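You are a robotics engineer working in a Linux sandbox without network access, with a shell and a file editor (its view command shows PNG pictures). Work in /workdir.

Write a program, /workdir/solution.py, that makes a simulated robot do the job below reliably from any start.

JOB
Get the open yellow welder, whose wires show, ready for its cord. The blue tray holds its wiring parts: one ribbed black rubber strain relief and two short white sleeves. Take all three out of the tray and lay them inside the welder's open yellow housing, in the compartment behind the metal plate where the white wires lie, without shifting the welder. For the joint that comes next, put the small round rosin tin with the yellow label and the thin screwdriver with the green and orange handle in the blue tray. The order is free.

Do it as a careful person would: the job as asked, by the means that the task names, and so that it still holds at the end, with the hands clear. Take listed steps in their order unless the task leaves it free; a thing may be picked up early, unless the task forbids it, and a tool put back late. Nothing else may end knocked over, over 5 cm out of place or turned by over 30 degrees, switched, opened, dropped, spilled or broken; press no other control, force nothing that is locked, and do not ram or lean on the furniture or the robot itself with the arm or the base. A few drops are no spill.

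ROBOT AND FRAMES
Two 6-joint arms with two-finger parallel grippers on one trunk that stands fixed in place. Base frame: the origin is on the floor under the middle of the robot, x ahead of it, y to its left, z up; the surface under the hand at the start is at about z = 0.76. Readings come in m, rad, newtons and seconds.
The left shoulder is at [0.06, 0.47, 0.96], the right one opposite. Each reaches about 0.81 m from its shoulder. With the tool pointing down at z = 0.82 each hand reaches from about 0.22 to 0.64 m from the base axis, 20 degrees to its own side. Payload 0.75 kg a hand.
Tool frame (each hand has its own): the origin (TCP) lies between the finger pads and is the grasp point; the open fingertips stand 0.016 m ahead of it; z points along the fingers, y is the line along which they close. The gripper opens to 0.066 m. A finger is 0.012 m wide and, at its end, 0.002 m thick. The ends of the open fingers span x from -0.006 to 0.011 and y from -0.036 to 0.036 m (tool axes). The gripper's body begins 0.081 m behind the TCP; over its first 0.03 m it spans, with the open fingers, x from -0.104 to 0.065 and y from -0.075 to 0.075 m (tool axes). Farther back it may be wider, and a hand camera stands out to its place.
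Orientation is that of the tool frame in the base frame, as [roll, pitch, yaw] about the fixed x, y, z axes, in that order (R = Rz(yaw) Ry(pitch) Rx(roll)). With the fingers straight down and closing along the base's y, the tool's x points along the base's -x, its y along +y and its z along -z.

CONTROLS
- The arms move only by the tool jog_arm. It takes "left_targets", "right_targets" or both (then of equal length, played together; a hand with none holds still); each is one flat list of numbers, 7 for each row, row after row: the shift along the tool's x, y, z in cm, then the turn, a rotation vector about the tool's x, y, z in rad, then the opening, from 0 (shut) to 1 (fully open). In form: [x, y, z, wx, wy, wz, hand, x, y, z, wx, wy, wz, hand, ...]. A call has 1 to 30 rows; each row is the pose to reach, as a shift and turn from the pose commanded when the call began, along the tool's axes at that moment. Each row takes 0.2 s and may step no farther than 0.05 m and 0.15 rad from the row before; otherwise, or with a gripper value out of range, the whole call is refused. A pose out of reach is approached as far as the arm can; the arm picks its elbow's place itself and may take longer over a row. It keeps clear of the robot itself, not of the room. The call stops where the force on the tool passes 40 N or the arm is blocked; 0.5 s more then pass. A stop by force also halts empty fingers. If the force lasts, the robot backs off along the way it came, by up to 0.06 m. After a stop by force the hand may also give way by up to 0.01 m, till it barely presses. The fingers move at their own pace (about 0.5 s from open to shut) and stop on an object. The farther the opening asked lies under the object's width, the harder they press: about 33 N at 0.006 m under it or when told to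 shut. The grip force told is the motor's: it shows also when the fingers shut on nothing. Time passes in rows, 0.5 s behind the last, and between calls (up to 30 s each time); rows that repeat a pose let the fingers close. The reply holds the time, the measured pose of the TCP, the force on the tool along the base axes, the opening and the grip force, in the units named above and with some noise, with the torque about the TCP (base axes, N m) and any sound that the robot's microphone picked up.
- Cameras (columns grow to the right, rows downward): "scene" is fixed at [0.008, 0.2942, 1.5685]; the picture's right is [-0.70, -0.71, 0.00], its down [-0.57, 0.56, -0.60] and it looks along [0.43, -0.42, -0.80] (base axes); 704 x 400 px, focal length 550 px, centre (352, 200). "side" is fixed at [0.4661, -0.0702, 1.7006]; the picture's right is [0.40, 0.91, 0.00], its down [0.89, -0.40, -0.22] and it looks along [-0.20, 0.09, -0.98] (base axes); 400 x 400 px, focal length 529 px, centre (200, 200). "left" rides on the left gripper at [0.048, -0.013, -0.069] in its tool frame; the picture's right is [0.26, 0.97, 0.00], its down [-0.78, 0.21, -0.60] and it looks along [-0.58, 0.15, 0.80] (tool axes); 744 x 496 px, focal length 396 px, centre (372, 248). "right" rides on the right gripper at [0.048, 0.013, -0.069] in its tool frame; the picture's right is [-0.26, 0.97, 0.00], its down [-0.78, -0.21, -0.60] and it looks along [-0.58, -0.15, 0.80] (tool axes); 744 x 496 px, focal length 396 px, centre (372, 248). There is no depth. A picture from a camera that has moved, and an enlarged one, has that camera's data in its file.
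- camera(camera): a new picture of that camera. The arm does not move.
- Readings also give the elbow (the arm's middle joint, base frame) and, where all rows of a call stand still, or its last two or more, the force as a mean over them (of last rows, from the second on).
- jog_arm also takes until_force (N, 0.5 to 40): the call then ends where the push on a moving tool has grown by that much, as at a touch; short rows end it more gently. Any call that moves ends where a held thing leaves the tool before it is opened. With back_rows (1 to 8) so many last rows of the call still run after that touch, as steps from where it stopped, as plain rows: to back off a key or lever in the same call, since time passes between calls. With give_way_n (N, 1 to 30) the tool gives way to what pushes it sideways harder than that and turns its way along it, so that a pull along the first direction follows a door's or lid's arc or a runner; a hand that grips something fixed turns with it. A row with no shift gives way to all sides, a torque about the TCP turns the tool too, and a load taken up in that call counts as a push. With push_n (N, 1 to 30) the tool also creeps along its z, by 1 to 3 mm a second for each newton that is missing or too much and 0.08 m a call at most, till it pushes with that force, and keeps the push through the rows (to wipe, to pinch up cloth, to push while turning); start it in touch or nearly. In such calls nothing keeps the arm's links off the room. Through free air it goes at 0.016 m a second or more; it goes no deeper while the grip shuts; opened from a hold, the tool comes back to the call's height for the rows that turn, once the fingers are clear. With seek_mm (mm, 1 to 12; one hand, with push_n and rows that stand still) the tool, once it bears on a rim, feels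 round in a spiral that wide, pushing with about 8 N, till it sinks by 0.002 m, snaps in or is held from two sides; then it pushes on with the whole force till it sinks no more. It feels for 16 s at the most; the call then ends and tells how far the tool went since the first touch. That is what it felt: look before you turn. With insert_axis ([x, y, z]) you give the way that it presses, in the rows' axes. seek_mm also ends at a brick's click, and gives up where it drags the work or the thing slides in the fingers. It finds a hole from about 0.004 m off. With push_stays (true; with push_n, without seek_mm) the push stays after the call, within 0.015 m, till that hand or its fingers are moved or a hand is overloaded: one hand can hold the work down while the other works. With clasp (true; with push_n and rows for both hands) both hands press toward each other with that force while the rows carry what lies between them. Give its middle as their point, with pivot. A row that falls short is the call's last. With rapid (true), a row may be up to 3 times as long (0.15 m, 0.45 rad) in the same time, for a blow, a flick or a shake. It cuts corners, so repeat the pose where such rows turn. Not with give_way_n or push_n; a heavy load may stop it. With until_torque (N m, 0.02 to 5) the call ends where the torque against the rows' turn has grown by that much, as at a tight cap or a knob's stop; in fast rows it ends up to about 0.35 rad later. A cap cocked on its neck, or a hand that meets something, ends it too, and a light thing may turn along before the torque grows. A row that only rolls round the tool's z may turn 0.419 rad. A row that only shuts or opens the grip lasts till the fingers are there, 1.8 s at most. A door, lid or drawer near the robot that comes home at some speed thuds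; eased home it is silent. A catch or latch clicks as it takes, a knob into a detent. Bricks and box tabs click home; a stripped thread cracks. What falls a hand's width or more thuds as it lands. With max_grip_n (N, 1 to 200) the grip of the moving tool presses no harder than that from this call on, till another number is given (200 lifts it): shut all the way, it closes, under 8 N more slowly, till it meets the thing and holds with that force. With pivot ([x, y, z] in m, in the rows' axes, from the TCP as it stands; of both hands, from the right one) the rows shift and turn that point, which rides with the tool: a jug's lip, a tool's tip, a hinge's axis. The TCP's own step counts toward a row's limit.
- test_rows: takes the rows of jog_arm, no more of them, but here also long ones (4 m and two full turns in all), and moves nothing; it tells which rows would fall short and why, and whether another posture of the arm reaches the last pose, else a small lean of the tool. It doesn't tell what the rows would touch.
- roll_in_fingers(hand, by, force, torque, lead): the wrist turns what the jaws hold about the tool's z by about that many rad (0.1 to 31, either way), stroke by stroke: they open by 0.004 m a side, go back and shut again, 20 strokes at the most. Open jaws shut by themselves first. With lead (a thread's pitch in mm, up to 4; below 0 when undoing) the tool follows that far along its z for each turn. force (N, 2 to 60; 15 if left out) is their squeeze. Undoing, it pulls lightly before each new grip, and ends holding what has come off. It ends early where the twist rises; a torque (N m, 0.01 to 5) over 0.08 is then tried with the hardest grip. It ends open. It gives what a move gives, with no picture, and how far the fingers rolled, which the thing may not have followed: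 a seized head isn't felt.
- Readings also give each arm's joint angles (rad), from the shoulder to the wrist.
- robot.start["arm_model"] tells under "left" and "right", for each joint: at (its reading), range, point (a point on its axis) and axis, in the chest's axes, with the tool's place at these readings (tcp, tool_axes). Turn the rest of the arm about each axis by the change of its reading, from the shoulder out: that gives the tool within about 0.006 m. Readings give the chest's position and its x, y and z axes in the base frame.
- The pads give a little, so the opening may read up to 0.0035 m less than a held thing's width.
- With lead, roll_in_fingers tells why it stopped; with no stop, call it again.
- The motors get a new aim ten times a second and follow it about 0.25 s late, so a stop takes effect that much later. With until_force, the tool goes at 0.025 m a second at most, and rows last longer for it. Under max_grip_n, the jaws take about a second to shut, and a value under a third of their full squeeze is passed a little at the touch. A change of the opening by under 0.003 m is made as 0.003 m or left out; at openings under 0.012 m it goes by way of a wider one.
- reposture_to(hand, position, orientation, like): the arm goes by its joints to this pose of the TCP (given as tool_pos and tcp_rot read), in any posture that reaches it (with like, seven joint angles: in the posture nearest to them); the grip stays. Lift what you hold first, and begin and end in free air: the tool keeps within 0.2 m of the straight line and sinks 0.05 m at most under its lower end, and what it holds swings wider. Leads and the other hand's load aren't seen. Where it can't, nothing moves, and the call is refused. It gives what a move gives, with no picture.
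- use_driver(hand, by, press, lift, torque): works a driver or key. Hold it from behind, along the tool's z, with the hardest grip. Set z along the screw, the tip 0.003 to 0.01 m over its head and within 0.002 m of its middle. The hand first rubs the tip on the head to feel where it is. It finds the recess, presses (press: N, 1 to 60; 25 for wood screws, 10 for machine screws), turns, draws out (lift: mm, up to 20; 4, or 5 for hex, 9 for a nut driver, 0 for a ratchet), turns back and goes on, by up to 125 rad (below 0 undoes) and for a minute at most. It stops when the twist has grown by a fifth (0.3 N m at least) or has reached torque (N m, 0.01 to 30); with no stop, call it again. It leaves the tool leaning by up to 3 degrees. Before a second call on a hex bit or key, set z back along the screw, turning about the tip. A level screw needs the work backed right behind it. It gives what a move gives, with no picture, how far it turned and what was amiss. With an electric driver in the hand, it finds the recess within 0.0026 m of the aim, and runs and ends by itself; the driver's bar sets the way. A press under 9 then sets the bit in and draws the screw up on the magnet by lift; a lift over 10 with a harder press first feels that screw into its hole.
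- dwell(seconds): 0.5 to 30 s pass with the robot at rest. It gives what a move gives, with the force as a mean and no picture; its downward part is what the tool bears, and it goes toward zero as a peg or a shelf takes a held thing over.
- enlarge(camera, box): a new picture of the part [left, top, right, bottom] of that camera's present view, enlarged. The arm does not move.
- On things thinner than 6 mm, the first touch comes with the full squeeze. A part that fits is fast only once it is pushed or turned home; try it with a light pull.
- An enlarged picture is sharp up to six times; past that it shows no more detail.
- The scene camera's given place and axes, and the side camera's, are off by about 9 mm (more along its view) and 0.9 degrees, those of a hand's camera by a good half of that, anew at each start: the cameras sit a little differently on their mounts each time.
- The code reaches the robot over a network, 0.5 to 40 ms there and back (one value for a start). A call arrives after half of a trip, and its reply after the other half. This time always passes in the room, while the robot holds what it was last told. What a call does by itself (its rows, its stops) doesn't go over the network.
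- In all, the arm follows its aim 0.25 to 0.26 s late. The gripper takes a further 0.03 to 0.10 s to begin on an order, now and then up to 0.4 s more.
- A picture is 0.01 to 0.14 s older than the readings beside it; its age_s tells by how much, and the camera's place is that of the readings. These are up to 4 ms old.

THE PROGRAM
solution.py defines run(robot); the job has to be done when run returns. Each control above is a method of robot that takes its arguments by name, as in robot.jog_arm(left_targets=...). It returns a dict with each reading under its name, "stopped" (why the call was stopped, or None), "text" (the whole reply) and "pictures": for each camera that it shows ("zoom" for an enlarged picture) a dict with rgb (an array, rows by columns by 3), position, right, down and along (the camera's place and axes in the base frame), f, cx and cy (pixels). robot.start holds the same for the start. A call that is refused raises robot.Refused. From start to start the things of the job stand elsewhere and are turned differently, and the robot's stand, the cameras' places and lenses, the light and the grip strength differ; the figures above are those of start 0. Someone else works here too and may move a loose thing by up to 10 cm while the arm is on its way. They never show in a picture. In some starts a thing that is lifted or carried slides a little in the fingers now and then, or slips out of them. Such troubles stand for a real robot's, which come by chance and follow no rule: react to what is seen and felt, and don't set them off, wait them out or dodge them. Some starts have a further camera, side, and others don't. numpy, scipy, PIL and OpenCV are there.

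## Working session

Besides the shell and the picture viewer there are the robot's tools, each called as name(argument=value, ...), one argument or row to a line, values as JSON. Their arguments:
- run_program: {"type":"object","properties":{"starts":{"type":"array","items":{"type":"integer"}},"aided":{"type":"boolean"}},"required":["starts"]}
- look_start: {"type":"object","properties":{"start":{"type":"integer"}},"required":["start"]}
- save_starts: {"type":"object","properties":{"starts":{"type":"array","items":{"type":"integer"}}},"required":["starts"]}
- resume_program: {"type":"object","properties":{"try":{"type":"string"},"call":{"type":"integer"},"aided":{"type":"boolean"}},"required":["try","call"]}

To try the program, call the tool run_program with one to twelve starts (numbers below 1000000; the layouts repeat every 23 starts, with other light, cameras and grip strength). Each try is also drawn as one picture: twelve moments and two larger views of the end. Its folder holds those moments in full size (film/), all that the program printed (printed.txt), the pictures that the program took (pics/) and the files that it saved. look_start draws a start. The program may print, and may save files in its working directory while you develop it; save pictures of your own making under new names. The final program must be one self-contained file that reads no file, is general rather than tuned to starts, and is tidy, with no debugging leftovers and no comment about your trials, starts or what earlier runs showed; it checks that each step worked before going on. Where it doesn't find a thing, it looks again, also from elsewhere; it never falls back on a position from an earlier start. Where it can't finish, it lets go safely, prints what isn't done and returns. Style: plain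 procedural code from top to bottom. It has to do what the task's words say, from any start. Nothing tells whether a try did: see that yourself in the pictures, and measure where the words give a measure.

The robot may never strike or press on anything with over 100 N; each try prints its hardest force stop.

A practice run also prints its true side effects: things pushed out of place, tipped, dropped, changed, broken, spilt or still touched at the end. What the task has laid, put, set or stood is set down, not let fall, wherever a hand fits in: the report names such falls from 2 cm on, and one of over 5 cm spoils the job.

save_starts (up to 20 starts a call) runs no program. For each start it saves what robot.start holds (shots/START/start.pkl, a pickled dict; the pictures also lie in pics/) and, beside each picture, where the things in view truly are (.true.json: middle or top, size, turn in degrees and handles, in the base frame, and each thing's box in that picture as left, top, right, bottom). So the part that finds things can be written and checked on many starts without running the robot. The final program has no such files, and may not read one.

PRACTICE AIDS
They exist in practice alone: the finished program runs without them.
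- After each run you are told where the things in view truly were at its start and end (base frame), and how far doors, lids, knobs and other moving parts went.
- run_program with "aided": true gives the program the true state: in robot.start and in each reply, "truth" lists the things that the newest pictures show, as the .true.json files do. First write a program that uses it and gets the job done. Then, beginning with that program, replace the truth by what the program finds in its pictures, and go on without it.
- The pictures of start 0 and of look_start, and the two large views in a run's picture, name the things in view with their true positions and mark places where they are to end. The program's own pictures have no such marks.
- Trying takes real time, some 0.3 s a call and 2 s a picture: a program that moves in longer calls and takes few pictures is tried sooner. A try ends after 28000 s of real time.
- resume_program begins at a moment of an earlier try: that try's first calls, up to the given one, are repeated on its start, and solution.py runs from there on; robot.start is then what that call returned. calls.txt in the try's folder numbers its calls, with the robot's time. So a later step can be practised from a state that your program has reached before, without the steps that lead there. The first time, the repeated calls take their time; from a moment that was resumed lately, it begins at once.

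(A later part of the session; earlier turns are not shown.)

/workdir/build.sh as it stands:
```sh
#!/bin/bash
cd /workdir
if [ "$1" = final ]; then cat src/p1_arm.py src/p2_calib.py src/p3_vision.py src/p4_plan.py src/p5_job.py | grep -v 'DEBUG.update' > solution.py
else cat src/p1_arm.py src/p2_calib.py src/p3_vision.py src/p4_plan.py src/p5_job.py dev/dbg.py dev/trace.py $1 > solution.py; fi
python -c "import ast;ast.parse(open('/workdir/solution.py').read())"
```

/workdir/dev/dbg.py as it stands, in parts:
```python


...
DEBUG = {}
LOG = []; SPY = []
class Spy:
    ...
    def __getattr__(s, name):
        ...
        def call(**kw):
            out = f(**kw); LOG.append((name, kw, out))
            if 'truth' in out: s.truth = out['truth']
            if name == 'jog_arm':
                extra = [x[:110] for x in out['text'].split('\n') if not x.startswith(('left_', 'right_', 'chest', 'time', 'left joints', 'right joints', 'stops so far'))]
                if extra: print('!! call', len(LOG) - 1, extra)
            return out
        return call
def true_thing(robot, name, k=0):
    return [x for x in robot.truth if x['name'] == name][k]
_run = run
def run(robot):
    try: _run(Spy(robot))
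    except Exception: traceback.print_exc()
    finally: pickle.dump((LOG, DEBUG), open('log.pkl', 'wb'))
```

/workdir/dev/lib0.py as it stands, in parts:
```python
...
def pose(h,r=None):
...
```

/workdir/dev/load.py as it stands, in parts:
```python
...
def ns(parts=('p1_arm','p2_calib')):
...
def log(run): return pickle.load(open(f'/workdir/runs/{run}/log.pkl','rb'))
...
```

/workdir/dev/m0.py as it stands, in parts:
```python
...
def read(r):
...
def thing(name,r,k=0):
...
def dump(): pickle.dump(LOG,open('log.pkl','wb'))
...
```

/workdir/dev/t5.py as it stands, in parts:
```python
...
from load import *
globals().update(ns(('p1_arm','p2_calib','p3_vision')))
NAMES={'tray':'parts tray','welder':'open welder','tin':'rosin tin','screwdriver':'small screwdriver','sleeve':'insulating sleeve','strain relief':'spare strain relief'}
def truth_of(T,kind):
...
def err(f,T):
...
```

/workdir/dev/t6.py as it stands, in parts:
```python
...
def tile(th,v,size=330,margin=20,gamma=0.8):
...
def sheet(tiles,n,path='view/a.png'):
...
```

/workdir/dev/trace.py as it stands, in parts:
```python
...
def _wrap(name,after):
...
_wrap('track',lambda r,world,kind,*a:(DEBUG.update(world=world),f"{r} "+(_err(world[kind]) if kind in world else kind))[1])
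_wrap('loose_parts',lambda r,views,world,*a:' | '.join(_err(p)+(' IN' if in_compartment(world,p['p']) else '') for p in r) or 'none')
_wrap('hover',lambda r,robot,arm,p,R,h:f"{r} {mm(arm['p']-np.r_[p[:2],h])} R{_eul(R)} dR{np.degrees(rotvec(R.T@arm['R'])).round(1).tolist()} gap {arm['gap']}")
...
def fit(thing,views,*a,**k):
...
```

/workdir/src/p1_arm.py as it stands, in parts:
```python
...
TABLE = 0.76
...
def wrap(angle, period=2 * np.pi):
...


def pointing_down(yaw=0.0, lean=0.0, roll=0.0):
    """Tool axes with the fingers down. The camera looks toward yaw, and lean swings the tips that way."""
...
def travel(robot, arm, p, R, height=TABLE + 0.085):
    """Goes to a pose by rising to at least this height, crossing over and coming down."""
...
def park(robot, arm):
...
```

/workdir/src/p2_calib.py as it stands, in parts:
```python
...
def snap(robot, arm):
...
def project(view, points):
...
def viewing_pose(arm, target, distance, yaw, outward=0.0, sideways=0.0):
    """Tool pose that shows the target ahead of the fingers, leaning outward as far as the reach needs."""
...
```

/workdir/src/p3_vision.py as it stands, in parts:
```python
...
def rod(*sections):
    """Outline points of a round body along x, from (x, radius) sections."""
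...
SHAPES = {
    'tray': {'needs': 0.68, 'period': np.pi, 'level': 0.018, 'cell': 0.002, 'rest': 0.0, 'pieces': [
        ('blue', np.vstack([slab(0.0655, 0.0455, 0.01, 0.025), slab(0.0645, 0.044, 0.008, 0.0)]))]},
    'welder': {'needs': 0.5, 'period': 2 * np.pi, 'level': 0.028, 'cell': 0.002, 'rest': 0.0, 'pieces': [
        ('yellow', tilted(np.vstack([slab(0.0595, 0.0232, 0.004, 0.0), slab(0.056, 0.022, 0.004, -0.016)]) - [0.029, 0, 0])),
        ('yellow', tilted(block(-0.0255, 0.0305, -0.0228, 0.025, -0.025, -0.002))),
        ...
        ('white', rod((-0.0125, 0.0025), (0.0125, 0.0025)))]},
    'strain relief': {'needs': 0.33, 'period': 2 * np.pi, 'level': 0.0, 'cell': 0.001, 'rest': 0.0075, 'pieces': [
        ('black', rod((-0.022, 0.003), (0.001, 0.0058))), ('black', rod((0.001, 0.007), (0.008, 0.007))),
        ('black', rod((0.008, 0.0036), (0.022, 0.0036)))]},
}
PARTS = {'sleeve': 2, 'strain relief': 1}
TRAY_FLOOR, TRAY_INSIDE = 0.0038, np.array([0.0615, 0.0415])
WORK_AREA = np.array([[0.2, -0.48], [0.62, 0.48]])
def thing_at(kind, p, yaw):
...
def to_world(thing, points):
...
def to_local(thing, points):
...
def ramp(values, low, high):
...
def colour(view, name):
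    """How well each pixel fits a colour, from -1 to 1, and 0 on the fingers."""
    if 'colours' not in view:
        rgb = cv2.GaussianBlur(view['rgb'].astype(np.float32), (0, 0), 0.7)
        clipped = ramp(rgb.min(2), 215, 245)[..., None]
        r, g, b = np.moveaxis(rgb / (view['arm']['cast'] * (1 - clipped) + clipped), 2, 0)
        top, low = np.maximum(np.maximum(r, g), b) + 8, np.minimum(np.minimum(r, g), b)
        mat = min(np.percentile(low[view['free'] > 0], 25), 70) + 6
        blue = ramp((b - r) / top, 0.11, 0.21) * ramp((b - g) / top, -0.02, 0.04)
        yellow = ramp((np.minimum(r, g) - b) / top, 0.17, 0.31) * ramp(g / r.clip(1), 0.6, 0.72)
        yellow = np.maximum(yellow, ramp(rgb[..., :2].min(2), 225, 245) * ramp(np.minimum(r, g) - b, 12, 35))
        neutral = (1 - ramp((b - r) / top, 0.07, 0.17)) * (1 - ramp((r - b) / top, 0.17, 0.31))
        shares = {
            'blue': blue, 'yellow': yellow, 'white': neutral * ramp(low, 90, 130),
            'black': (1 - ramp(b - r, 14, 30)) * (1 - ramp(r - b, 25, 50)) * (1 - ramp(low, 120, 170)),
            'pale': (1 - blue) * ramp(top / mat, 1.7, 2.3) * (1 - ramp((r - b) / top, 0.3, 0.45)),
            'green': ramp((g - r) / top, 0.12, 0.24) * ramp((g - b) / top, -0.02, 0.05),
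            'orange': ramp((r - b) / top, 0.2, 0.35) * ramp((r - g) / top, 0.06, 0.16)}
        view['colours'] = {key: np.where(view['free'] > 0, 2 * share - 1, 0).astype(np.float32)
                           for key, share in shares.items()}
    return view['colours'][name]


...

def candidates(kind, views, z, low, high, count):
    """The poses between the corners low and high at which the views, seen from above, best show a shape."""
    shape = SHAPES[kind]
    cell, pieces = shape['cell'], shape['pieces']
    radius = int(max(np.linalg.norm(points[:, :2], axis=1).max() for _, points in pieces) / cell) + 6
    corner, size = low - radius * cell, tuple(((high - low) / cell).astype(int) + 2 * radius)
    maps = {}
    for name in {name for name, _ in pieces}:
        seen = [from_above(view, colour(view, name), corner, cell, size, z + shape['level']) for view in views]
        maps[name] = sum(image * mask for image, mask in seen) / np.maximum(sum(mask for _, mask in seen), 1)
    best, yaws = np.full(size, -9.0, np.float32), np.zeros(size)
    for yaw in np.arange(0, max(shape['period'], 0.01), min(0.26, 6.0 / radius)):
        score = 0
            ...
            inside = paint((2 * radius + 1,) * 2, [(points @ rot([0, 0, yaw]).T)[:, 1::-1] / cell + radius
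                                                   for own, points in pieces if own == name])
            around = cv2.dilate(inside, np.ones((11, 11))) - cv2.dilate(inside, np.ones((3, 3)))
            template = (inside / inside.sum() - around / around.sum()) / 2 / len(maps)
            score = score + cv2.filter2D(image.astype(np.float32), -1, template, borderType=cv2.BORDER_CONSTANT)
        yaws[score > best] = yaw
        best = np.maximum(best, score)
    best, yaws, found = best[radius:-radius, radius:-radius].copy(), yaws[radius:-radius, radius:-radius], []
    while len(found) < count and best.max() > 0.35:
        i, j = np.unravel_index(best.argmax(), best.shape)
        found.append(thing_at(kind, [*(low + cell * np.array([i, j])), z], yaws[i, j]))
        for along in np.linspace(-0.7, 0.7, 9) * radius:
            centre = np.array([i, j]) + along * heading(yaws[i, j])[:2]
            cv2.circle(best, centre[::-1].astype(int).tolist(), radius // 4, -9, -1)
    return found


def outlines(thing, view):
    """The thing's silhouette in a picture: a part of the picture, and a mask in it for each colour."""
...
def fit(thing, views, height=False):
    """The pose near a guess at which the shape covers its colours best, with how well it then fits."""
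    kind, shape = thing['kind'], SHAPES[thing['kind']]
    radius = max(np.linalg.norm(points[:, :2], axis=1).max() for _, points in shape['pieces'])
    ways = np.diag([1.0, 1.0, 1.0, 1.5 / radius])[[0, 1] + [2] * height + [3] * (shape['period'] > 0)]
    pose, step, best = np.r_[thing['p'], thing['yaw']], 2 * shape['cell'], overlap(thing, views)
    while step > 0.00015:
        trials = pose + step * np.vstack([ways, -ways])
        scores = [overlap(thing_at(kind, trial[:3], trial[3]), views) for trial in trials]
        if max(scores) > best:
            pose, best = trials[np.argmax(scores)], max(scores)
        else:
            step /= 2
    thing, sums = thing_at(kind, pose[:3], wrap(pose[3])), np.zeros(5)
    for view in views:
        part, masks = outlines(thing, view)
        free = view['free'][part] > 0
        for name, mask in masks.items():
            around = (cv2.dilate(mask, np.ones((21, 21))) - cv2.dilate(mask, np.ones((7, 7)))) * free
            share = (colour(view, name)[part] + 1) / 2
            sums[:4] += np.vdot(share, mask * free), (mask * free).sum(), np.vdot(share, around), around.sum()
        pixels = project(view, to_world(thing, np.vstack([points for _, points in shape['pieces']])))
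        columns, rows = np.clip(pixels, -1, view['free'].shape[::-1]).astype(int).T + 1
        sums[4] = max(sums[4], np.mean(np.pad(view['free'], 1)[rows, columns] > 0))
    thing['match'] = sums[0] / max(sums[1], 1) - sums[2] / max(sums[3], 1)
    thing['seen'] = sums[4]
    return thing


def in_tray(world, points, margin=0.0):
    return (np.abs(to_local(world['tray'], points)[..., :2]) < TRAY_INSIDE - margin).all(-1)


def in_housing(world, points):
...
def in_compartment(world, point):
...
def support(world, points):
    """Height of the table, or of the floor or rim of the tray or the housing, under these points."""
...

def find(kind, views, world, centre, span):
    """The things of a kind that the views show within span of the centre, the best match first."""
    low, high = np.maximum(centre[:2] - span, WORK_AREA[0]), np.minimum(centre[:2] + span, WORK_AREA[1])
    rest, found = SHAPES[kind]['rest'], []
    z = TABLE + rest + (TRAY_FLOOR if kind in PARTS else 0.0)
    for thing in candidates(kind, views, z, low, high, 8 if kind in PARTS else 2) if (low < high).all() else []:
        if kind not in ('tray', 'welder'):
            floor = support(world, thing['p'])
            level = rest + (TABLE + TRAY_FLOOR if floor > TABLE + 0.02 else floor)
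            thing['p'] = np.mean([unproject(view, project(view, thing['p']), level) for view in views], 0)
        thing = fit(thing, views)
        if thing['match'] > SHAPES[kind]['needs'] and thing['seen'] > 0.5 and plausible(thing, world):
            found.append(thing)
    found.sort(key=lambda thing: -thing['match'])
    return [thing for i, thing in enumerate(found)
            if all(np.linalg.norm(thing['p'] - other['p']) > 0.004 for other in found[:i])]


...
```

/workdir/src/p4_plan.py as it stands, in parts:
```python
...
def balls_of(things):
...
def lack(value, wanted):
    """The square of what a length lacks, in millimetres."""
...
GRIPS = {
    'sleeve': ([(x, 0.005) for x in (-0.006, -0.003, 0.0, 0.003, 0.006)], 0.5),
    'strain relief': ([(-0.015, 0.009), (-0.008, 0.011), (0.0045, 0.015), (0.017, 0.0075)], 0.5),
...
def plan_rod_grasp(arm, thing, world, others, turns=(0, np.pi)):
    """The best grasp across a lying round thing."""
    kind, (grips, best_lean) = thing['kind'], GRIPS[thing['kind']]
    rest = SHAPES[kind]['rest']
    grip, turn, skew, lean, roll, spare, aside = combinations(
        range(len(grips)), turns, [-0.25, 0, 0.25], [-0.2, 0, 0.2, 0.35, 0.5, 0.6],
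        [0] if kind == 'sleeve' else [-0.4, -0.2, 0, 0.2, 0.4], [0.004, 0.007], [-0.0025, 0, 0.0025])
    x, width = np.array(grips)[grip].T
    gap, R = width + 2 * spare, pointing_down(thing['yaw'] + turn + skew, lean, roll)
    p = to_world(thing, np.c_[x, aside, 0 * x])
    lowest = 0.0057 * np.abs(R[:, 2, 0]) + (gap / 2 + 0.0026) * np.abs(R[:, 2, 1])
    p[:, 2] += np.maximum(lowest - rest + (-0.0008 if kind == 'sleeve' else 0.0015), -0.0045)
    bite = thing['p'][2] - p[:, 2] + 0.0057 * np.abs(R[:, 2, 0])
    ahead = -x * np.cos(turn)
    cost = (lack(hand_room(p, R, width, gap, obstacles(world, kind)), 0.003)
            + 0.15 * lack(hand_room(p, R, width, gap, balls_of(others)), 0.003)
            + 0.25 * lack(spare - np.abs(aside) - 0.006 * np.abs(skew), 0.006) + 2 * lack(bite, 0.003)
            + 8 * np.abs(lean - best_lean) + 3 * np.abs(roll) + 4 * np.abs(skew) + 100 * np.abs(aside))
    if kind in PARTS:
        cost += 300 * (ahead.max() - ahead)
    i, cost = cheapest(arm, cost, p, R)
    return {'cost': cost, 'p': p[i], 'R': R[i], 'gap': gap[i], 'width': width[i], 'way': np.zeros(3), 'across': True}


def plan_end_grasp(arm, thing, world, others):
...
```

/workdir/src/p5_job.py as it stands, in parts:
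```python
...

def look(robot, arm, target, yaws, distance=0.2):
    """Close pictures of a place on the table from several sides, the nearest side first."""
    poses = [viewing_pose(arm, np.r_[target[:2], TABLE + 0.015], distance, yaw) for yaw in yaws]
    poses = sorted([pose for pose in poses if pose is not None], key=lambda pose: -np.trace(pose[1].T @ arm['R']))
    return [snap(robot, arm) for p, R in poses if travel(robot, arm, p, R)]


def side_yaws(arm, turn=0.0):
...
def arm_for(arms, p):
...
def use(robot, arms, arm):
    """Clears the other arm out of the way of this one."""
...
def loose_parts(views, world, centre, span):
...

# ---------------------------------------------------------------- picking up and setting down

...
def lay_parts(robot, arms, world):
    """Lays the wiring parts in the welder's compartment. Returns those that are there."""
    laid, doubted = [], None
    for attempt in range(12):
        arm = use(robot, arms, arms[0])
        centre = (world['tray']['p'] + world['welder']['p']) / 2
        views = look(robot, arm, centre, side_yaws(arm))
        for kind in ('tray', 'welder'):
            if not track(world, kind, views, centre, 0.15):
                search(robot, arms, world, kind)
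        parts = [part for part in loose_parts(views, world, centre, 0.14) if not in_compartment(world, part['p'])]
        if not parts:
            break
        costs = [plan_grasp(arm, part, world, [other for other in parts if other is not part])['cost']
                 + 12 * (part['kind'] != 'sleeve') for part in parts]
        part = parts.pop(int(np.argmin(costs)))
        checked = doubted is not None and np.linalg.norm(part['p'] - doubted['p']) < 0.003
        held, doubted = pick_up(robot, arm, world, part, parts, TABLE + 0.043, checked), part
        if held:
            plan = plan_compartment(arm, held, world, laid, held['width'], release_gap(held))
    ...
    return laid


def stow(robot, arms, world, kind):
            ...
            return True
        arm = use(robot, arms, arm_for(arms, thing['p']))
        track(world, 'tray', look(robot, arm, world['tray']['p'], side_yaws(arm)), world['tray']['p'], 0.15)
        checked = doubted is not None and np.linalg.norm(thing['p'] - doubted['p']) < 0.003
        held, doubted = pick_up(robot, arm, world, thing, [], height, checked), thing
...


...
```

View /workdir/view/a.png

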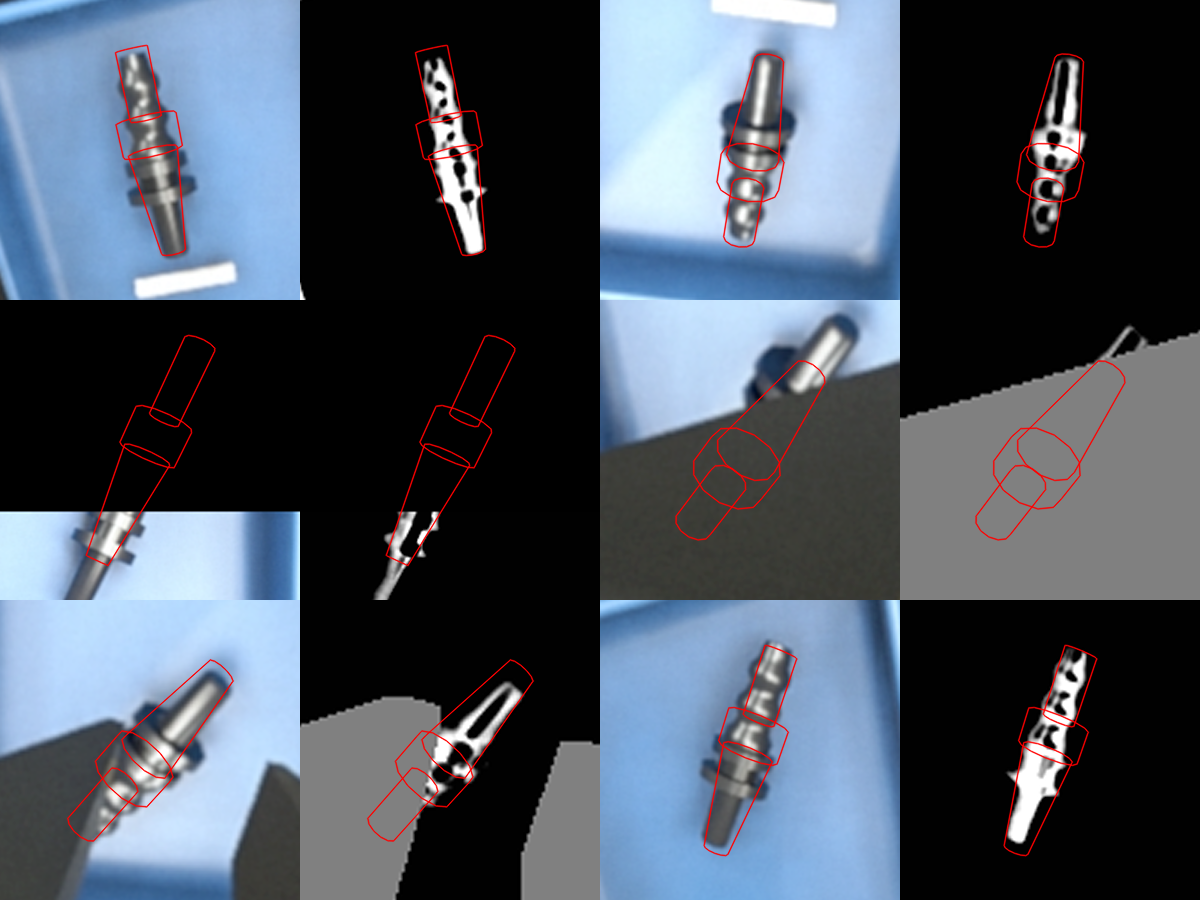

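```bash
cd /workdir && python - <<'E'
s=open('src/p3_vision.py').read()
s=s.replace("""            'black': (1 - ramp(b - r, 14, 30)) * (1 - ramp(r - b, 25, 50)) * (1 - ramp(low, 120, 170)),
""","""            'black': (1 - ramp(b - r, 24, 44)) * (1 - ramp(r - b, 40, 75)) * (1 - ramp(without_glints, 120, 170)),
""")
s=s.replace("""        shares = {
""","""        without_glints = cv2.morphologyEx(low, cv2.MORPH_OPEN, np.ones((5, 5)))
        shares = {
""")
s=s.replace("""        ('black', rod((-0.022, 0.003), (0.001, 0.0058))), ('black', rod((0.001, 0.007), (0.008, 0.007))),
        ('black', rod((0.008, 0.0036), (0.022, 0.0036)))]},""","""        ('black', rod((-0.022, 0.0032), (0.002, 0.006), (0.007, 0.006))), ('black', rod((0.006, 0.0075), (0.009, 0.0075))),
        ('black', rod((0.009, 0.0038), (0.022, 0.0036)))]},""")
s=s.replace('''def candidates(kind, views, z, low, high, count):
    """The poses between the corners low and high at which the views, seen from above, best show a shape."""
    shape = SHAPES[kind]
    cell, pieces = shape['cell'], shape['pieces']
''','''def candidates(kind, views, z, low, high, count, allowed):
    """The allowed poses between the corners low and high at which the views, seen from above, best show a shape."""
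    shape = SHAPES[kind]
    cell, pieces = shape['cell'], shape['pieces']
''')
s=s.replace("""    while len(found) < count and best.max() > 0.35:
""","""    rows, columns = np.indices(best.shape) * cell
    best[~allowed(np.stack([low[0] + rows, low[1] + columns, z + 0 * rows], -1))] = -9
    while len(found) < count and best.max() > 0.3:
""")
a=s.index("    thing, sums = thing_at(kind, pose[:3]"); b=s.index("def in_tray")
s=s[:a]+'''    thing, sums = thing_at(kind, pose[:3], wrap(pose[3])), np.zeros(4)
    thing['seen'] = 0.0
    for view in views:
        part, masks = outlines(thing, view)
        free = view['free'][part] > 0
        for name, mask in masks.items():
            around = (cv2.dilate(mask, np.ones((21, 21))) - cv2.dilate(mask, np.ones((7, 7)))) * free
            share = (colour(view, name)[part] + 1) / 2
            sums += np.vdot(share, mask * free), (mask * free).sum(), np.vdot(share, around), around.sum()
        corners = np.vstack([points for _, points in shape['pieces']])
        pixels = project(view, to_world(thing, (corners + corners[:, None]).reshape(-1, 3) / 2))
        columns, rows = np.clip(pixels, -1, view['free'].shape[::-1]).astype(int).T + 1
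        thing['seen'] = max(thing['seen'], np.mean(np.pad(view['free'], 1)[rows, columns] > 0))
    thing['match'] = sums[0] / max(sums[1], 1) - sums[2] / max(sums[3], 1)
    return thing


def is_seen(thing):
    return thing['match'] > SHAPES[thing['kind']]['needs'] and thing['seen'] > 0.6


'''+s[b:]
a=s.index("def find(kind")
s=s[:a]+'''def on_free_table(world, points):
    """True where the points lie beside the large things."""
    x, y, _ = np.moveaxis(to_local(world['welder'], points), -1, 0)
    covered = (np.abs(x) < np.where(y > 0, 0.037, 0.018)) & (np.abs(y - 0.028) < 0.152)
    covered |= (np.abs(x + 0.029) < 0.061) & (np.abs(y) < 0.025) | in_tray(world, points, -0.005)
    near, _ = cKDTree(balls_of([world[kind] for kind in ('tin', 'screwdriver') if kind in world])[:, :2]).query(points[..., :2])
    return ~covered & (near > 0.009)


def find(kind, views, centre, span, floor, allowed=lambda points: points[..., 2] > 0):
    """The things of a kind that the views show on this floor within span of the centre, the best match first."""
    low, high = np.maximum(centre[:2] - span, WORK_AREA[0]), np.minimum(centre[:2] + span, WORK_AREA[1])
    guesses = candidates(kind, views, floor + SHAPES[kind]['rest'], low, high, 4 if kind in PARTS else 2, allowed)
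    found = [fit(guess, views) for guess in guesses]
    if SHAPES[kind]['period'] > np.pi:
        found = [max(thing, fit(dict(thing, yaw=thing['yaw'] + np.pi), views), key=lambda t: t['match']) for thing in found]
    found = sorted([thing for thing in found if is_seen(thing) and allowed(thing['p'])], key=lambda thing: -thing['match'])
    return [thing for i, thing in enumerate(found)
            if all(np.linalg.norm(thing['p'] - other['p']) > 0.004 for other in found[:i])]


def parts_in_tray(views, world):
    return [part for kind in PARTS for part in
            find(kind, views, world['tray']['p'], 0.075, TABLE + TRAY_FLOOR, lambda points: in_tray(world, points))]


def parts_in_housing(views, world):
    """The wiring parts in the welder's foot and compartment, as far as they can be told from its wires."""
    welder = world['welder']
    centre = to_world(welder, [-0.029, 0, 0])
    parts = [part for kind in PARTS for part in
             find(kind, views, centre, 0.065, support(world, centre), lambda points: in_housing(world, points))]
    return [part for part in parts if to_local(welder, part['p'])[0] < -0.009 or abs(np.sin(part['yaw'] - welder['yaw'])) < 0.7]


def parts_on_table(views, world, centre):
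    return find('sleeve', views, centre, 0.13, TABLE, lambda points: on_free_table(world, points))
'''
open('src/p3_vision.py','w').write(s)

s=open('src/p4_plan.py').read()
s=s.replace("[(x, 0.005) for x in (-0.006, -0.003, 0.0, 0.003, 0.006)]","[(x, 0.005) for x in (-0.008, -0.005, -0.002, 0.002, 0.005, 0.008)]")
s=s.replace("""    p[:, 2] += np.maximum(lowest - rest + (-0.0008 if kind == 'sleeve' else 0.0015), -0.0045)
""","""    p[:, 2] += np.maximum(lowest - rest + (0.001 if kind == 'sleeve' else 0.0018), -0.0045)
""")
s=s.replace("2 * lack(bite, 0.003)","2 * lack(bite, min(rest - 0.001, 0.003))")
s=s.replace("""        cost += 300 * (ahead.max() - ahead)
""","""        cost += 300 * (ahead.max() - ahead)
    if kind == 'sleeve':
        # Only the fingertips' lowest corner reaches down beside a sleeve.
        cost += lack(0.0125 - np.abs(ahead + 0.0045 * np.sign(lean)), 0.006)
""")
open('src/p4_plan.py','w').write(s)

s=open('src/p5_job.py').read()
a=s.index("def look("); b=s.index("# ---------------------------------------------------------------- picking")
s=s[:a]+'''def look(robot, arm, targets, turn=0.0, distance=0.24):
    """Close pictures of places on the table from two sides, beginning with the nearer side."""
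    yaws = sorted(arm['side'] * (np.array([-1.7, 1.1]) + turn), key=lambda yaw: -np.vdot(pointing_down(yaw), arm['R']))
    poses = [viewing_pose(arm, np.r_[target[:2], TABLE + 0.015], distance, yaw)
             for yaw, order in zip(yaws, (-1, 1)) for target in targets[::order]]
    return [snap(robot, arm) for pose in poses if pose is not None and travel(robot, arm, *pose)]


def arm_near(robot, arms, p):
    """The arm on the side of this place, with the other one cleared out of its way."""
    arm, other = arms if p[1] > -0.06 else arms[::-1]
    park(robot, other)
    return arm


def track(world, kind, views, centre, span):
    """Updates the pose of one of the large things. False if the views do not show it."""
    found = [fit(world[kind], views)] if kind in world else []
    if not found or not is_seen(found[0]) or np.linalg.norm(found[0]['p'] - world[kind]['p']) > 0.008:
        found = find(kind, views, centre, span, TABLE)
    if found:
        world[kind] = found[0]
    return bool(found)


def search(robot, arms, world, kind):
    """Looks for one of the large things where it was last, then over the whole work area."""
    places = [np.array([x, y, TABLE]) for y in (0.1, 0.3, -0.1, -0.3) for x in (0.33, 0.5)]
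    if kind in world:
        places = sorted(places + [world[kind]['p']], key=lambda place: np.linalg.norm(place - world[kind]['p']))
    for place in places:
        for _ in range(2):
            if not track(world, kind, look(robot, arm_near(robot, arms, place), [place]), place, 0.15):
                break
            if np.linalg.norm((world[kind]['p'] - place)[:2]) < 0.04:
                return True
            place = world[kind]['p']
    return False


'''+s[b:]
s=s.replace("""        arm = use(robot, arms, arms[0])
        centre = (world['tray']['p'] + world['welder']['p']) / 2
        views = look(robot, arm, centre, side_yaws(arm))
        for kind in ('tray', 'welder'):
            if not track(world, kind, views, centre, 0.15):
                search(robot, arms, world, kind)
        parts = [part for part in loose_parts(views, world, centre, 0.14) if not in_compartment(world, part['p'])]
""","""        arm = arm_near(robot, arms, world['welder']['p'])
        views = look(robot, arm, [world['tray']['p'], world['welder']['p']])
        for kind in ('tray', 'welder'):
            if not track(world, kind, views, world[kind]['p'], 0.15):
                search(robot, arms, world, kind)
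        parts = parts_in_tray(views, world) + [part for part in parts_in_housing(views, world) if not in_compartment(world, part['p'])]
""")
s=s.replace("""        arm = use(robot, arms, arm_for(arms, thing['p']))
        track(world, 'tray', look(robot, arm, world['tray']['p'], side_yaws(arm)), world['tray']['p'], 0.15)
""","""        arm = arm_near(robot, arms, thing['p'])
        track(world, 'tray', look(robot, arm, [world['tray']['p']]), world['tray']['p'], 0.15)
""")
open('src/p5_job.py','w').write(s)
s=open('dev/trace.py').read()
s=s.replace("_wrap('loose_parts',lambda","for _n in ('parts_in_tray','parts_in_housing','parts_on_table'): _wrap(_n,lambda")
open('dev/trace.py','w').write(s)
E
cat > dev/t11.py <<'E'
import sys,time; sys.path.insert(0,'dev')
import t5
from load import *
globals().update(ns(('p1_arm','p2_calib','p3_vision','p4_plan','p5_job')))
from t6 import tile,sheet
L,D=log('012_start0'); S=dict(D['snaps'])
tiles=[]
for ks in [(44,46),(66,68),(252,254)]:
    V=[S[k] for k in ks]; T=L[ks[1]][2]['truth']
    W={k:fit(t5.truth_of(T,k)[0],V) for k in ('tray','welder','tin')}; t0=time.time()
    F=parts_in_tray(V,W); print([t5.err(f,T) for f in W.values()]); print('  ',[(f['kind'],t5.err(f,T)) for f in F+parts_in_housing(V,W)+parts_on_table(V,W,W['tray']['p'])],time.time()-t0)
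    for f in F:
      if f['kind']!='sleeve':
        for v in V:
            tiles.append(tile(f,v,300)); m=dict(v); m['rgb']=np.repeat((colour(v,'black')[...,None]*127+128).astype(np.uint8),3,2); tiles.append(tile(f,m,300,gamma=1))
    print([t for t in T if 'relief' in t['name']])
sheet(tiles,4)
E
python dev/t11.py
```

```text
['[ 1.3 -2.5  0. ] 0.0 m0.95 s0.90', '[ 0.8 -1.   0. ] -0.2 m0.62 s0.91', '[ 2.5 -1.   0. ] 0.0 m0.93 s1.00']
   [('sleeve', '[ 1.4 -1.5  0.3] 1.3 m0.68 s1.00'), ('sleeve', '[ 2.5 -2.4  0.3] 1.3 m0.68 s1.00'), ('strain relief', '[ 2.3 -1.5 -0.7] 179.8 m0.69 s1.00'), ('sleeve', '[-60.2 115.4  -3.5] -89.3 m0.81 s0.95')] 0.4507477283477783
[{'name': 'spare strain relief', 'centre': [0.37, -0.02, 0.772], 'size': [0.044, 0.014, 0.016], 'yaw': -90.0, 'tilt': 0, 'foot_top_z': [0.764, 0.78]}]
['[ 1.5 -0.7  0. ] 0.6 m0.91 s0.70', '[ 2. -3.  0.] -1.6 m0.59 s0.81', '[0. 0. 0.] 0.0 m0.00 s0.00']
   [('sleeve', '[ 1.6 -2.6  0.3] 1.8 m0.72 s1.00'), ('sleeve', '[ 2.4 -2.8  0.3] -3.2 m0.71 s1.00')] 0.44323158264160156
[{'name': 'spare strain relief', 'centre': [0.369, -0.02, 0.771], 'size': [0.044, 0.014, 0.016], 'yaw': -123.0, 'tilt': 30, 'foot_top_z': [0.761, 0.781]}]
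['[ 2.  -2.7  0. ] 0.0 m0.96 s0.81', '[ 0.2 -1.   0. ] 0.0 m0.62 s0.97', '[ 2.7 -1.5  0. ] 0.0 m0.90 s0.60']
   [('strain relief', '[ 1.  -2.3  0.3] 179.5 m0.68 s1.00'), ('sleeve', '[ 0.1 -2.3  3.2] 3.7 m0.58 s1.00'), ('sleeve', '[ 1.8 -1.4  5.2] 3.5 m0.54 s1.00')] 0.42363691329956055
[{'name': 'spare strain relief', 'centre': [0.369, -0.015, 0.771], 'size': [0.044, 0.014, 0.016], 'yaw': -122.0, 'tilt': 30, 'foot_top_z': [0.761, 0.781]}]
```

View /workdir/view/a.png

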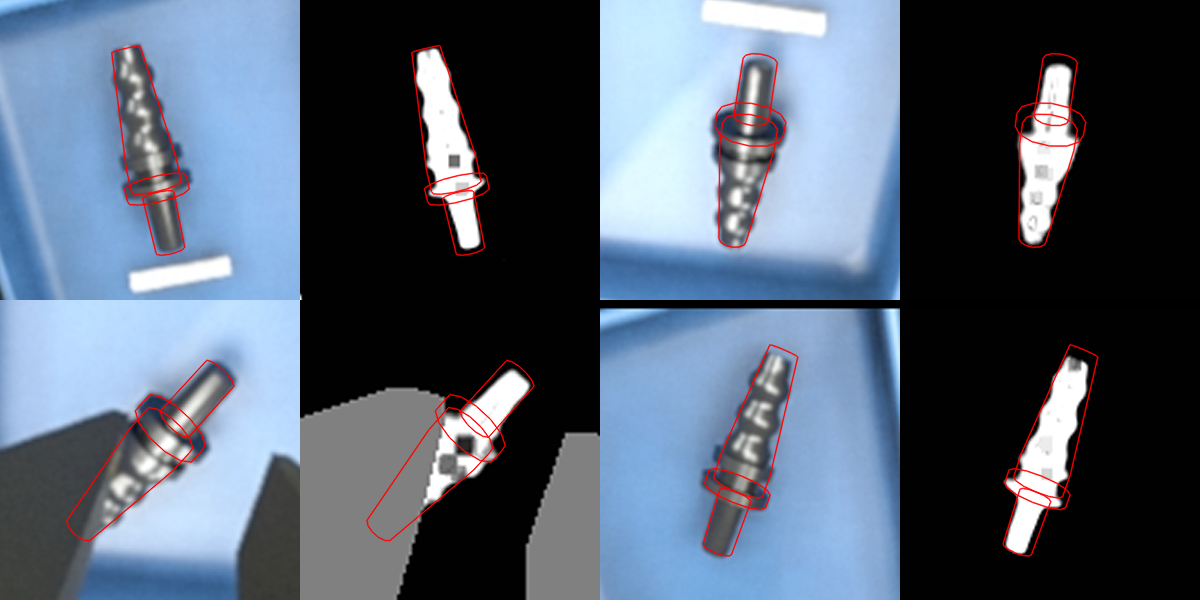

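```bash
cd /workdir && python - <<'E'
s=open('src/p3_vision.py').read()
s=s.replace("'strain relief': {'needs': 0.33,","'strain relief': {'needs': 0.45,")
open('src/p3_vision.py','w').write(s)
s=open('dev/dbg.py').read()
s=s.replace("            if 'truth' in out: s.truth = out['truth']\n","""            if 'truth' in out:
                s.truth = out['truth']
                for t in s.truth:
                    if t['name'] in ('parts tray', 'open welder'):
                        v = np.r_[np.array(t['centre'])[:2] * 1e3, t['yaw']]; o = LAST.setdefault(t['name'], v)
                        if np.abs(v - o).max() > 1.1: print('   ## call', len(LOG) - 1, t['name'], 'moved', (v - o).round().tolist()); LAST[t['name']] = v
""").replace("LOG = []; SPY = []","LOG = []; SPY = []; LAST = {}")
s=s.replace("""def run(robot):
    try: _run(Spy(robot))
    except Exception: traceback.print_exc()
    finally: pickle.dump((LOG, DEBUG), open('log.pkl', 'wb'))""","""import builtins
TRACE = []
def print(*a): TRACE.append(' '.join(map(str, a)))
def run(robot):
    try: _run(Spy(robot))
    except Exception: print(traceback.format_exc()); builtins.print(traceback.format_exc()[-600:])
    finally:
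        open('trace.txt', 'w').write('\\n'.join(TRACE) + '\\n')
        builtins.print('\\n'.join(x[:150] for x in TRACE if not x.startswith('[') or 'FAILED' in x or 'LOST' in x)[-700:])
        pickle.dump((LOG, DEBUG), open('log.pkl', 'wb'))""")
open('dev/dbg.py','w').write(s)
E
./build.sh; df -h /workdir | tail -1; du -sh runs
```

```text
/dev/vda        252G  2.3G   79G   3% /
630M	runs
```

run_program(
  starts=[0,1],
  aided=true,
)

```text
start 0: the program ran to its end; ended at 401 s after 224 calls; force stops 0; side effects: none; picture: runs/013_start0/film.png
truly, at the start (base frame, m): spare strain relief middle [0.37, -0.02, 0.772], turned -90.0 degrees; open welder middle [0.473, 0.063, 0.786], turned -90.0 degrees; insulating sleeve middle [0.37, 0.01, 0.766], turned 0.0 degrees; insulating sleeve middle [0.37, 0.035, 0.766], turned 0.0 degrees; rosin tin middle [0.39, 0.14, 0.77], turned -90.0 degrees; parts tray middle [0.365, 0.009, 0.772], turned -90.0 degrees; small screwdriver middle [0.437, -0.19, 0.766], turned -82.0 degrees; rosin tin lid middle [0.39, 0.14, 0.779], turned -90.0 degrees; heater plate middle [0.647, -0.209, 0.771], turned -92.0 degrees; heater plate middle [0.716, -0.227, 0.771], turned -91.0 degrees; short screw middle [0.635, 0.11, 0.762], turned 20.0 degrees; housing cover middle [0.698, 0.144, 0.808], turned -86.0 degrees; long-nose pliers middle [0.714, -0.417, 0.766], turned -35.0 degrees; pliers handle middle [0.71, -0.38, 0.766], turned to 0.0 degrees (shut 0.0, open 28.0); heater plate middle [0.784, -0.186, 0.771], turned -88.0 degrees; closed welder middle [0.694, 0.218, 0.786], turned -86.0 degrees
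truly, at the end (base frame, m): spare strain relief middle [0.488, 0.04, 0.777], turned -2.0 degrees; open welder middle [0.473, 0.063, 0.786], turned -89.0 degrees; insulating sleeve middle [0.493, 0.048, 0.77], turned -4.0 degrees; insulating sleeve middle [0.492, 0.052, 0.769], turned -3.0 degrees; rosin tin middle [0.359, 0.026, 0.774], turned -76.0 degrees; parts tray middle [0.365, 0.012, 0.772], turned -90.0 degrees; small screwdriver middle [0.398, 0.031, 0.781], turned 79.0 degrees; rosin tin lid middle [0.359, 0.026, 0.783], turned -76.0 degrees; heater plate middle [0.647, -0.209, 0.771], turned -92.0 degrees; short screw middle [0.66, 0.39, 0.762], turned 160.0 degrees
truly, parts that move: pliers handle turns from 0 (shut) to 28 (open) degrees: 0 at the start, 0 to 0 on the way, 0 at the end
   ## call 58 parts tray moved [0.0, 3.0, 0.0]
   ## call 70 open welder moved [-1.0, 2.0, 0.0]
   ## call 136 open welder moved [1.0, -2.0, 1.0]
laid 3
tin True
screwdriver True

start 1: the program ran to its end; ended at 410 s after 230 calls; force stops 0; side effects: none; picture: runs/013_start1/film.png
truly, at the start (base frame, m): spare strain relief middle [0.37, -0.02, 0.772], turned -90.0 degrees; open welder middle [0.539, 0.06, 0.786], turned -89.0 degrees; insulating sleeve middle [0.37, 0.01, 0.766], turned 0.0 degrees; insulating sleeve middle [0.37, 0.035, 0.766], turned 0.0 degrees; rosin tin middle [0.39, 0.14, 0.77], turned -90.0 degrees; parts tray middle [0.365, 0.009, 0.772], turned -90.0 degrees; small screwdriver middle [0.461, -0.286, 0.766], turned -23.0 degrees; rosin tin lid middle [0.39, 0.14, 0.779], turned -90.0 degrees; short screw middle [0.635, 0.11, 0.762], turned 20.0 degrees; housing cover middle [0.698, 0.144, 0.808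], turned -86.0 degrees
truly, at the end (base frame, m): spare strain relief middle [0.551, 0.034, 0.78], turned 3.0 degrees; open welder middle [0.542, 0.06, 0.786], turned -87.0 degrees; insulating sleeve middle [0.562, 0.037, 0.771], turned -4.0 degrees; insulating sleeve middle [0.563, 0.049, 0.769], turned -16.0 degrees; rosin tin middle [0.359, 0.025, 0.774], turned -79.0 degrees; parts tray middle [0.365, 0.008, 0.772], turned -90.0 degrees; small screwdriver middle [0.394, 0.02, 0.78], turned 86.0 degrees; rosin tin lid middle [0.359, 0.025, 0.783], turned -79.0 degrees; heater plate middle [0.647, -0.209, 0.771], turned -92.0 degrees; short screw middle [0.66, 0.39, 0.762], turned 160.0 degrees
truly, parts that move: pliers handle turns from 0 (shut) to 28 (open) degrees: 0 at the start, 0 to 0 on the way, 0 at the end
   ## call 93 parts tray moved [0.0, -2.0, 0.0]
   ## call 106 open welder moved [-3.0, 2.0, -2.0]
   ## call 138 open welder moved [2.0, -1.0, 2.0]
   ## call 139 open welder moved [4.0, -1.0, 2.0]
laid 3
tin True
screwdriver True
```

```bash
cd /workdir && grep -v 'track True\|parts_in' runs/013_start0/trace.txt | cut -c1-170; echo; grep -v 'track True\|parts_in' runs/013_start1/trace.txt | cut -c1-170 | head -34
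```

```text
[38] calibrate True 16 min good 20
[51] hover True [0.9, -0.7, 0.9] R[0.02, 0.5, -0.0] dR[-0.6, 0.4, -0.3] gap 0.0192
[52]   hover fit sleeve m0.80 e[3.6, -1.4, 0.3] -1 moved [1.4, 0.2, 0.0] seen 1.0
[56] lower [0.7, -1.4, -0.4] gap 0.0192
   ## call 58 parts tray moved [0.0, 3.0, 0.0]
[60] pick_up sleeve centre [-0.9, 0.0, 1.4] gap 0.0032
[60] plan_compartment cost 3.7 at [-13.0, 6.0, 21.9]
[63] hover True [0.3, -0.6, 1.0] R[-0.02, 0.6, 0.15] dR[-0.7, 0.5, -0.1] gap 0.0032
[66] lower [-0.1, 0.7, -0.3] gap 0.0032
   ## call 70 open welder moved [-1.0, 2.0, 0.0]
[72] set_down [-13.9, 7.7, 13.3]
[84] hover True [-0.3, -0.7, 4.1] R[0.0, 0.5, -0.0] dR[-0.3, 0.5, -0.2] gap 0.0122
[85]   hover fit sleeve m0.80 e[2.9, -0.8, 0.3] 0 moved [0.3, 0.0, 0.0] seen 1.0
[89] lower [0.3, -1.6, -0.2] gap 0.0122
[93] pick_up sleeve centre [-1.0, 0.0, 1.8] gap 0.0029
[93] plan_compartment cost 3.5 at [-13.0, 6.0, 21.9]
[95] hover True [0.0, -0.8, 5.6] R[-0.04, 0.6, 0.15] dR[0.0, 0.2, -0.2] gap 0.0029
[98] lower [0.4, -0.8, 0.3] gap 0.0029
[104] set_down [-12.0, 4.6, 13.6]
[117] hover True [-0.4, -0.4, 3.7] R[-1.61, 0.5, -0.0] dR[0.3, 0.8, 0.2] gap 0.0211
[118]   hover fit strain m0.68 e[3.3, -6.3, 0.3] 180 moved [1.0, -2.0, 0.0] seen 1.0
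[122] lower [1.3, 0.5, -1.2] gap 0.0211
[126] pick_up strain relief centre [-17.6, -0.0, 4.0] gap 0.007
[126] plan_compartment cost 1.6 at [-10.0, 1.0, 22.7]
[128] hover True [-0.4, -0.2, 4.9] R[-0.04, 0.4, -0.0] dR[-0.5, 0.5, 0.2] gap 0.007
[132] lower [0.1, -0.3, 0.6] gap 0.007
   ## call 136 open welder moved [1.0, -2.0, 1.0]
[138] set_down [-10.9, 1.0, 19.1]
laid 3
[157] hover True [-0.1, -0.9, 4.7] R[0.0, 0.15, -0.0] dR[-0.5, 0.3, 0.1] gap 0.0656
[158]   hover fit tin m0.68 e[2.2, -1.8, 0.0] -0 moved [-0.8, 0.0, 0.0] seen 1.0
[162] lower [-0.3, -0.9, 0.3] gap 0.0656
[167] pick_up tin centre [-1.0, -0.0, 5.7] gap 0.0634
[167] plan_tray cost 3.2 at [18.0, 6.0, 5.0]
[169] hover True [-0.0, -0.9, 5.0] R[0.31, 0.13, -0.0] dR[-0.3, 0.3, 0.0] gap 0.0634
[174] lower [0.4, -0.9, -1.0] gap 0.0634
[178] set_down [17.3, 5.7, 3.8]
tin True
[195] hover True [0.2, -0.8, 4.8] R[1.71, 0.0, -0.0] dR[-0.5, 0.3, -0.2] gap 0.0301
[196]   hover fit screwd m0.64 e[1.5, 0.8, 1.0] 1 moved [0.0, 1.8, 0.0] seen 0.78
[201] lower [0.4, -0.5, -0.8] gap 0.0301
[205] pick_up screwdriver centre [41.5, 0.0, -4.2] gap 0.0131
[205] plan_tray cost 5.5 at [11.0, -30.0, 29.2]
[209] hover True [-0.5, -0.6, 3.5] R[-1.72, -0.3, 0.2] dR[0.5, -0.8, -0.2] gap 0.0128
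[214] lower [0.9, 2.8, 1.0] gap 0.0128
[218] set_down [14.3, -31.5, 10.8]
screwdriver True

[38] calibrate True 16 min good 49
[51] hover True [-0.5, 0.9, 2.6] R[-0.04, 0.5, -0.0] dR[-1.1, 0.5, -0.4] gap 0.0186
[52]   hover fit sleeve m0.77 e[-4.7, -2.2, 0.3] -2 moved [0.7, 0.0, 0.0] seen 1.0
[56] lower [-0.8, -0.1, 0.5] gap 0.0186
[60] pick_up sleeve centre [-1.7, 0.0, 2.8] gap 0.003
[60] plan_compartment cost 6.7 at [-13.0, 3.0, 22.1]
[63] hover True [-0.8, 0.5, 2.6] R[-0.2, 0.6, 0.15] dR[-0.4, 0.7, 0.0] gap 0.003
[67] lower [-0.2, 0.2, 0.9] gap 0.0027
[73] set_down [-13.8, 3.9, 13.7]
[86] hover True [0.4, -0.0, 6.0] R[0.02, 0.5, -0.0] dR[-0.9, 0.0, -0.2] gap 0.0118
[87]   hover fit sleeve m0.74 e[-3.6, -1.5, 0.3] 1 moved [2.1, 0.0, 0.0] seen 1.0
[91] lower [0.8, -1.4, 0.4] gap 0.0118
   ## call 93 parts tray moved [0.0, -2.0, 0.0]
[95] pick_up sleeve centre [-0.3, 0.0, 2.1] gap 0.003
[95] plan_compartment cost 6.6 at [-13.0, 3.0, 22.0]
[97] hover True [0.6, -0.5, 4.5] R[-0.21, 0.6, 0.15] dR[-0.1, 0.3, 0.1] gap 0.003
[101] lower [-0.1, 1.4, -1.7] gap 0.003
   ## call 106 open welder moved [-3.0, 2.0, -2.0]
[107] set_down [-12.8, 3.4, 13.8]
[119] hover True [1.1, -0.0, 5.3] R[-1.71, 0.5, -0.0] dR[0.2, 0.7, 0.3] gap 0.022
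[120]   hover fit strain m0.65 e[-5.5, -6.5, 0.3] -180 moved [0.0, -3.5, 0.0] seen 1.0
[124] lower [0.4, 0.3, 0.2] gap 0.022
[128] pick_up strain relief centre [-16.7, -0.0, 5.3] gap 0.0068
[128] plan_compartment cost 4.7 at [-10.0, 1.0, 22.8]
[131] hover True [0.0, 0.6, 1.3] R[0.17, 0.4, -0.15] dR[-0.4, 1.1, -0.3] gap 0.0068
[137] lower [0.4, -1.6, 1.3] gap 0.0068
   ## call 138 open welder moved [2.0, -1.0, 2.0]
   ## call 139 open welder moved [4.0, -1.0, 2.0]
[143] set_down [-11.4, -1.6, 19.4]
laid 3
[163] hover True [0.3, -0.4, 2.3] R[0.0, 0.15, -0.0] dR[-0.6, 0.5, -0.3] gap 0.0657
[164]   hover fit tin m0.66 e[-5.2, -2.0, 0.0] -0 moved [-0.2, 0.5, 0.0] seen 1.0
[168] lower [-0.0, -1.9, 0.5] gap 0.0657
[173] pick_up tin centre [1.5, -0.0, 6.2] gap 0.0638
```

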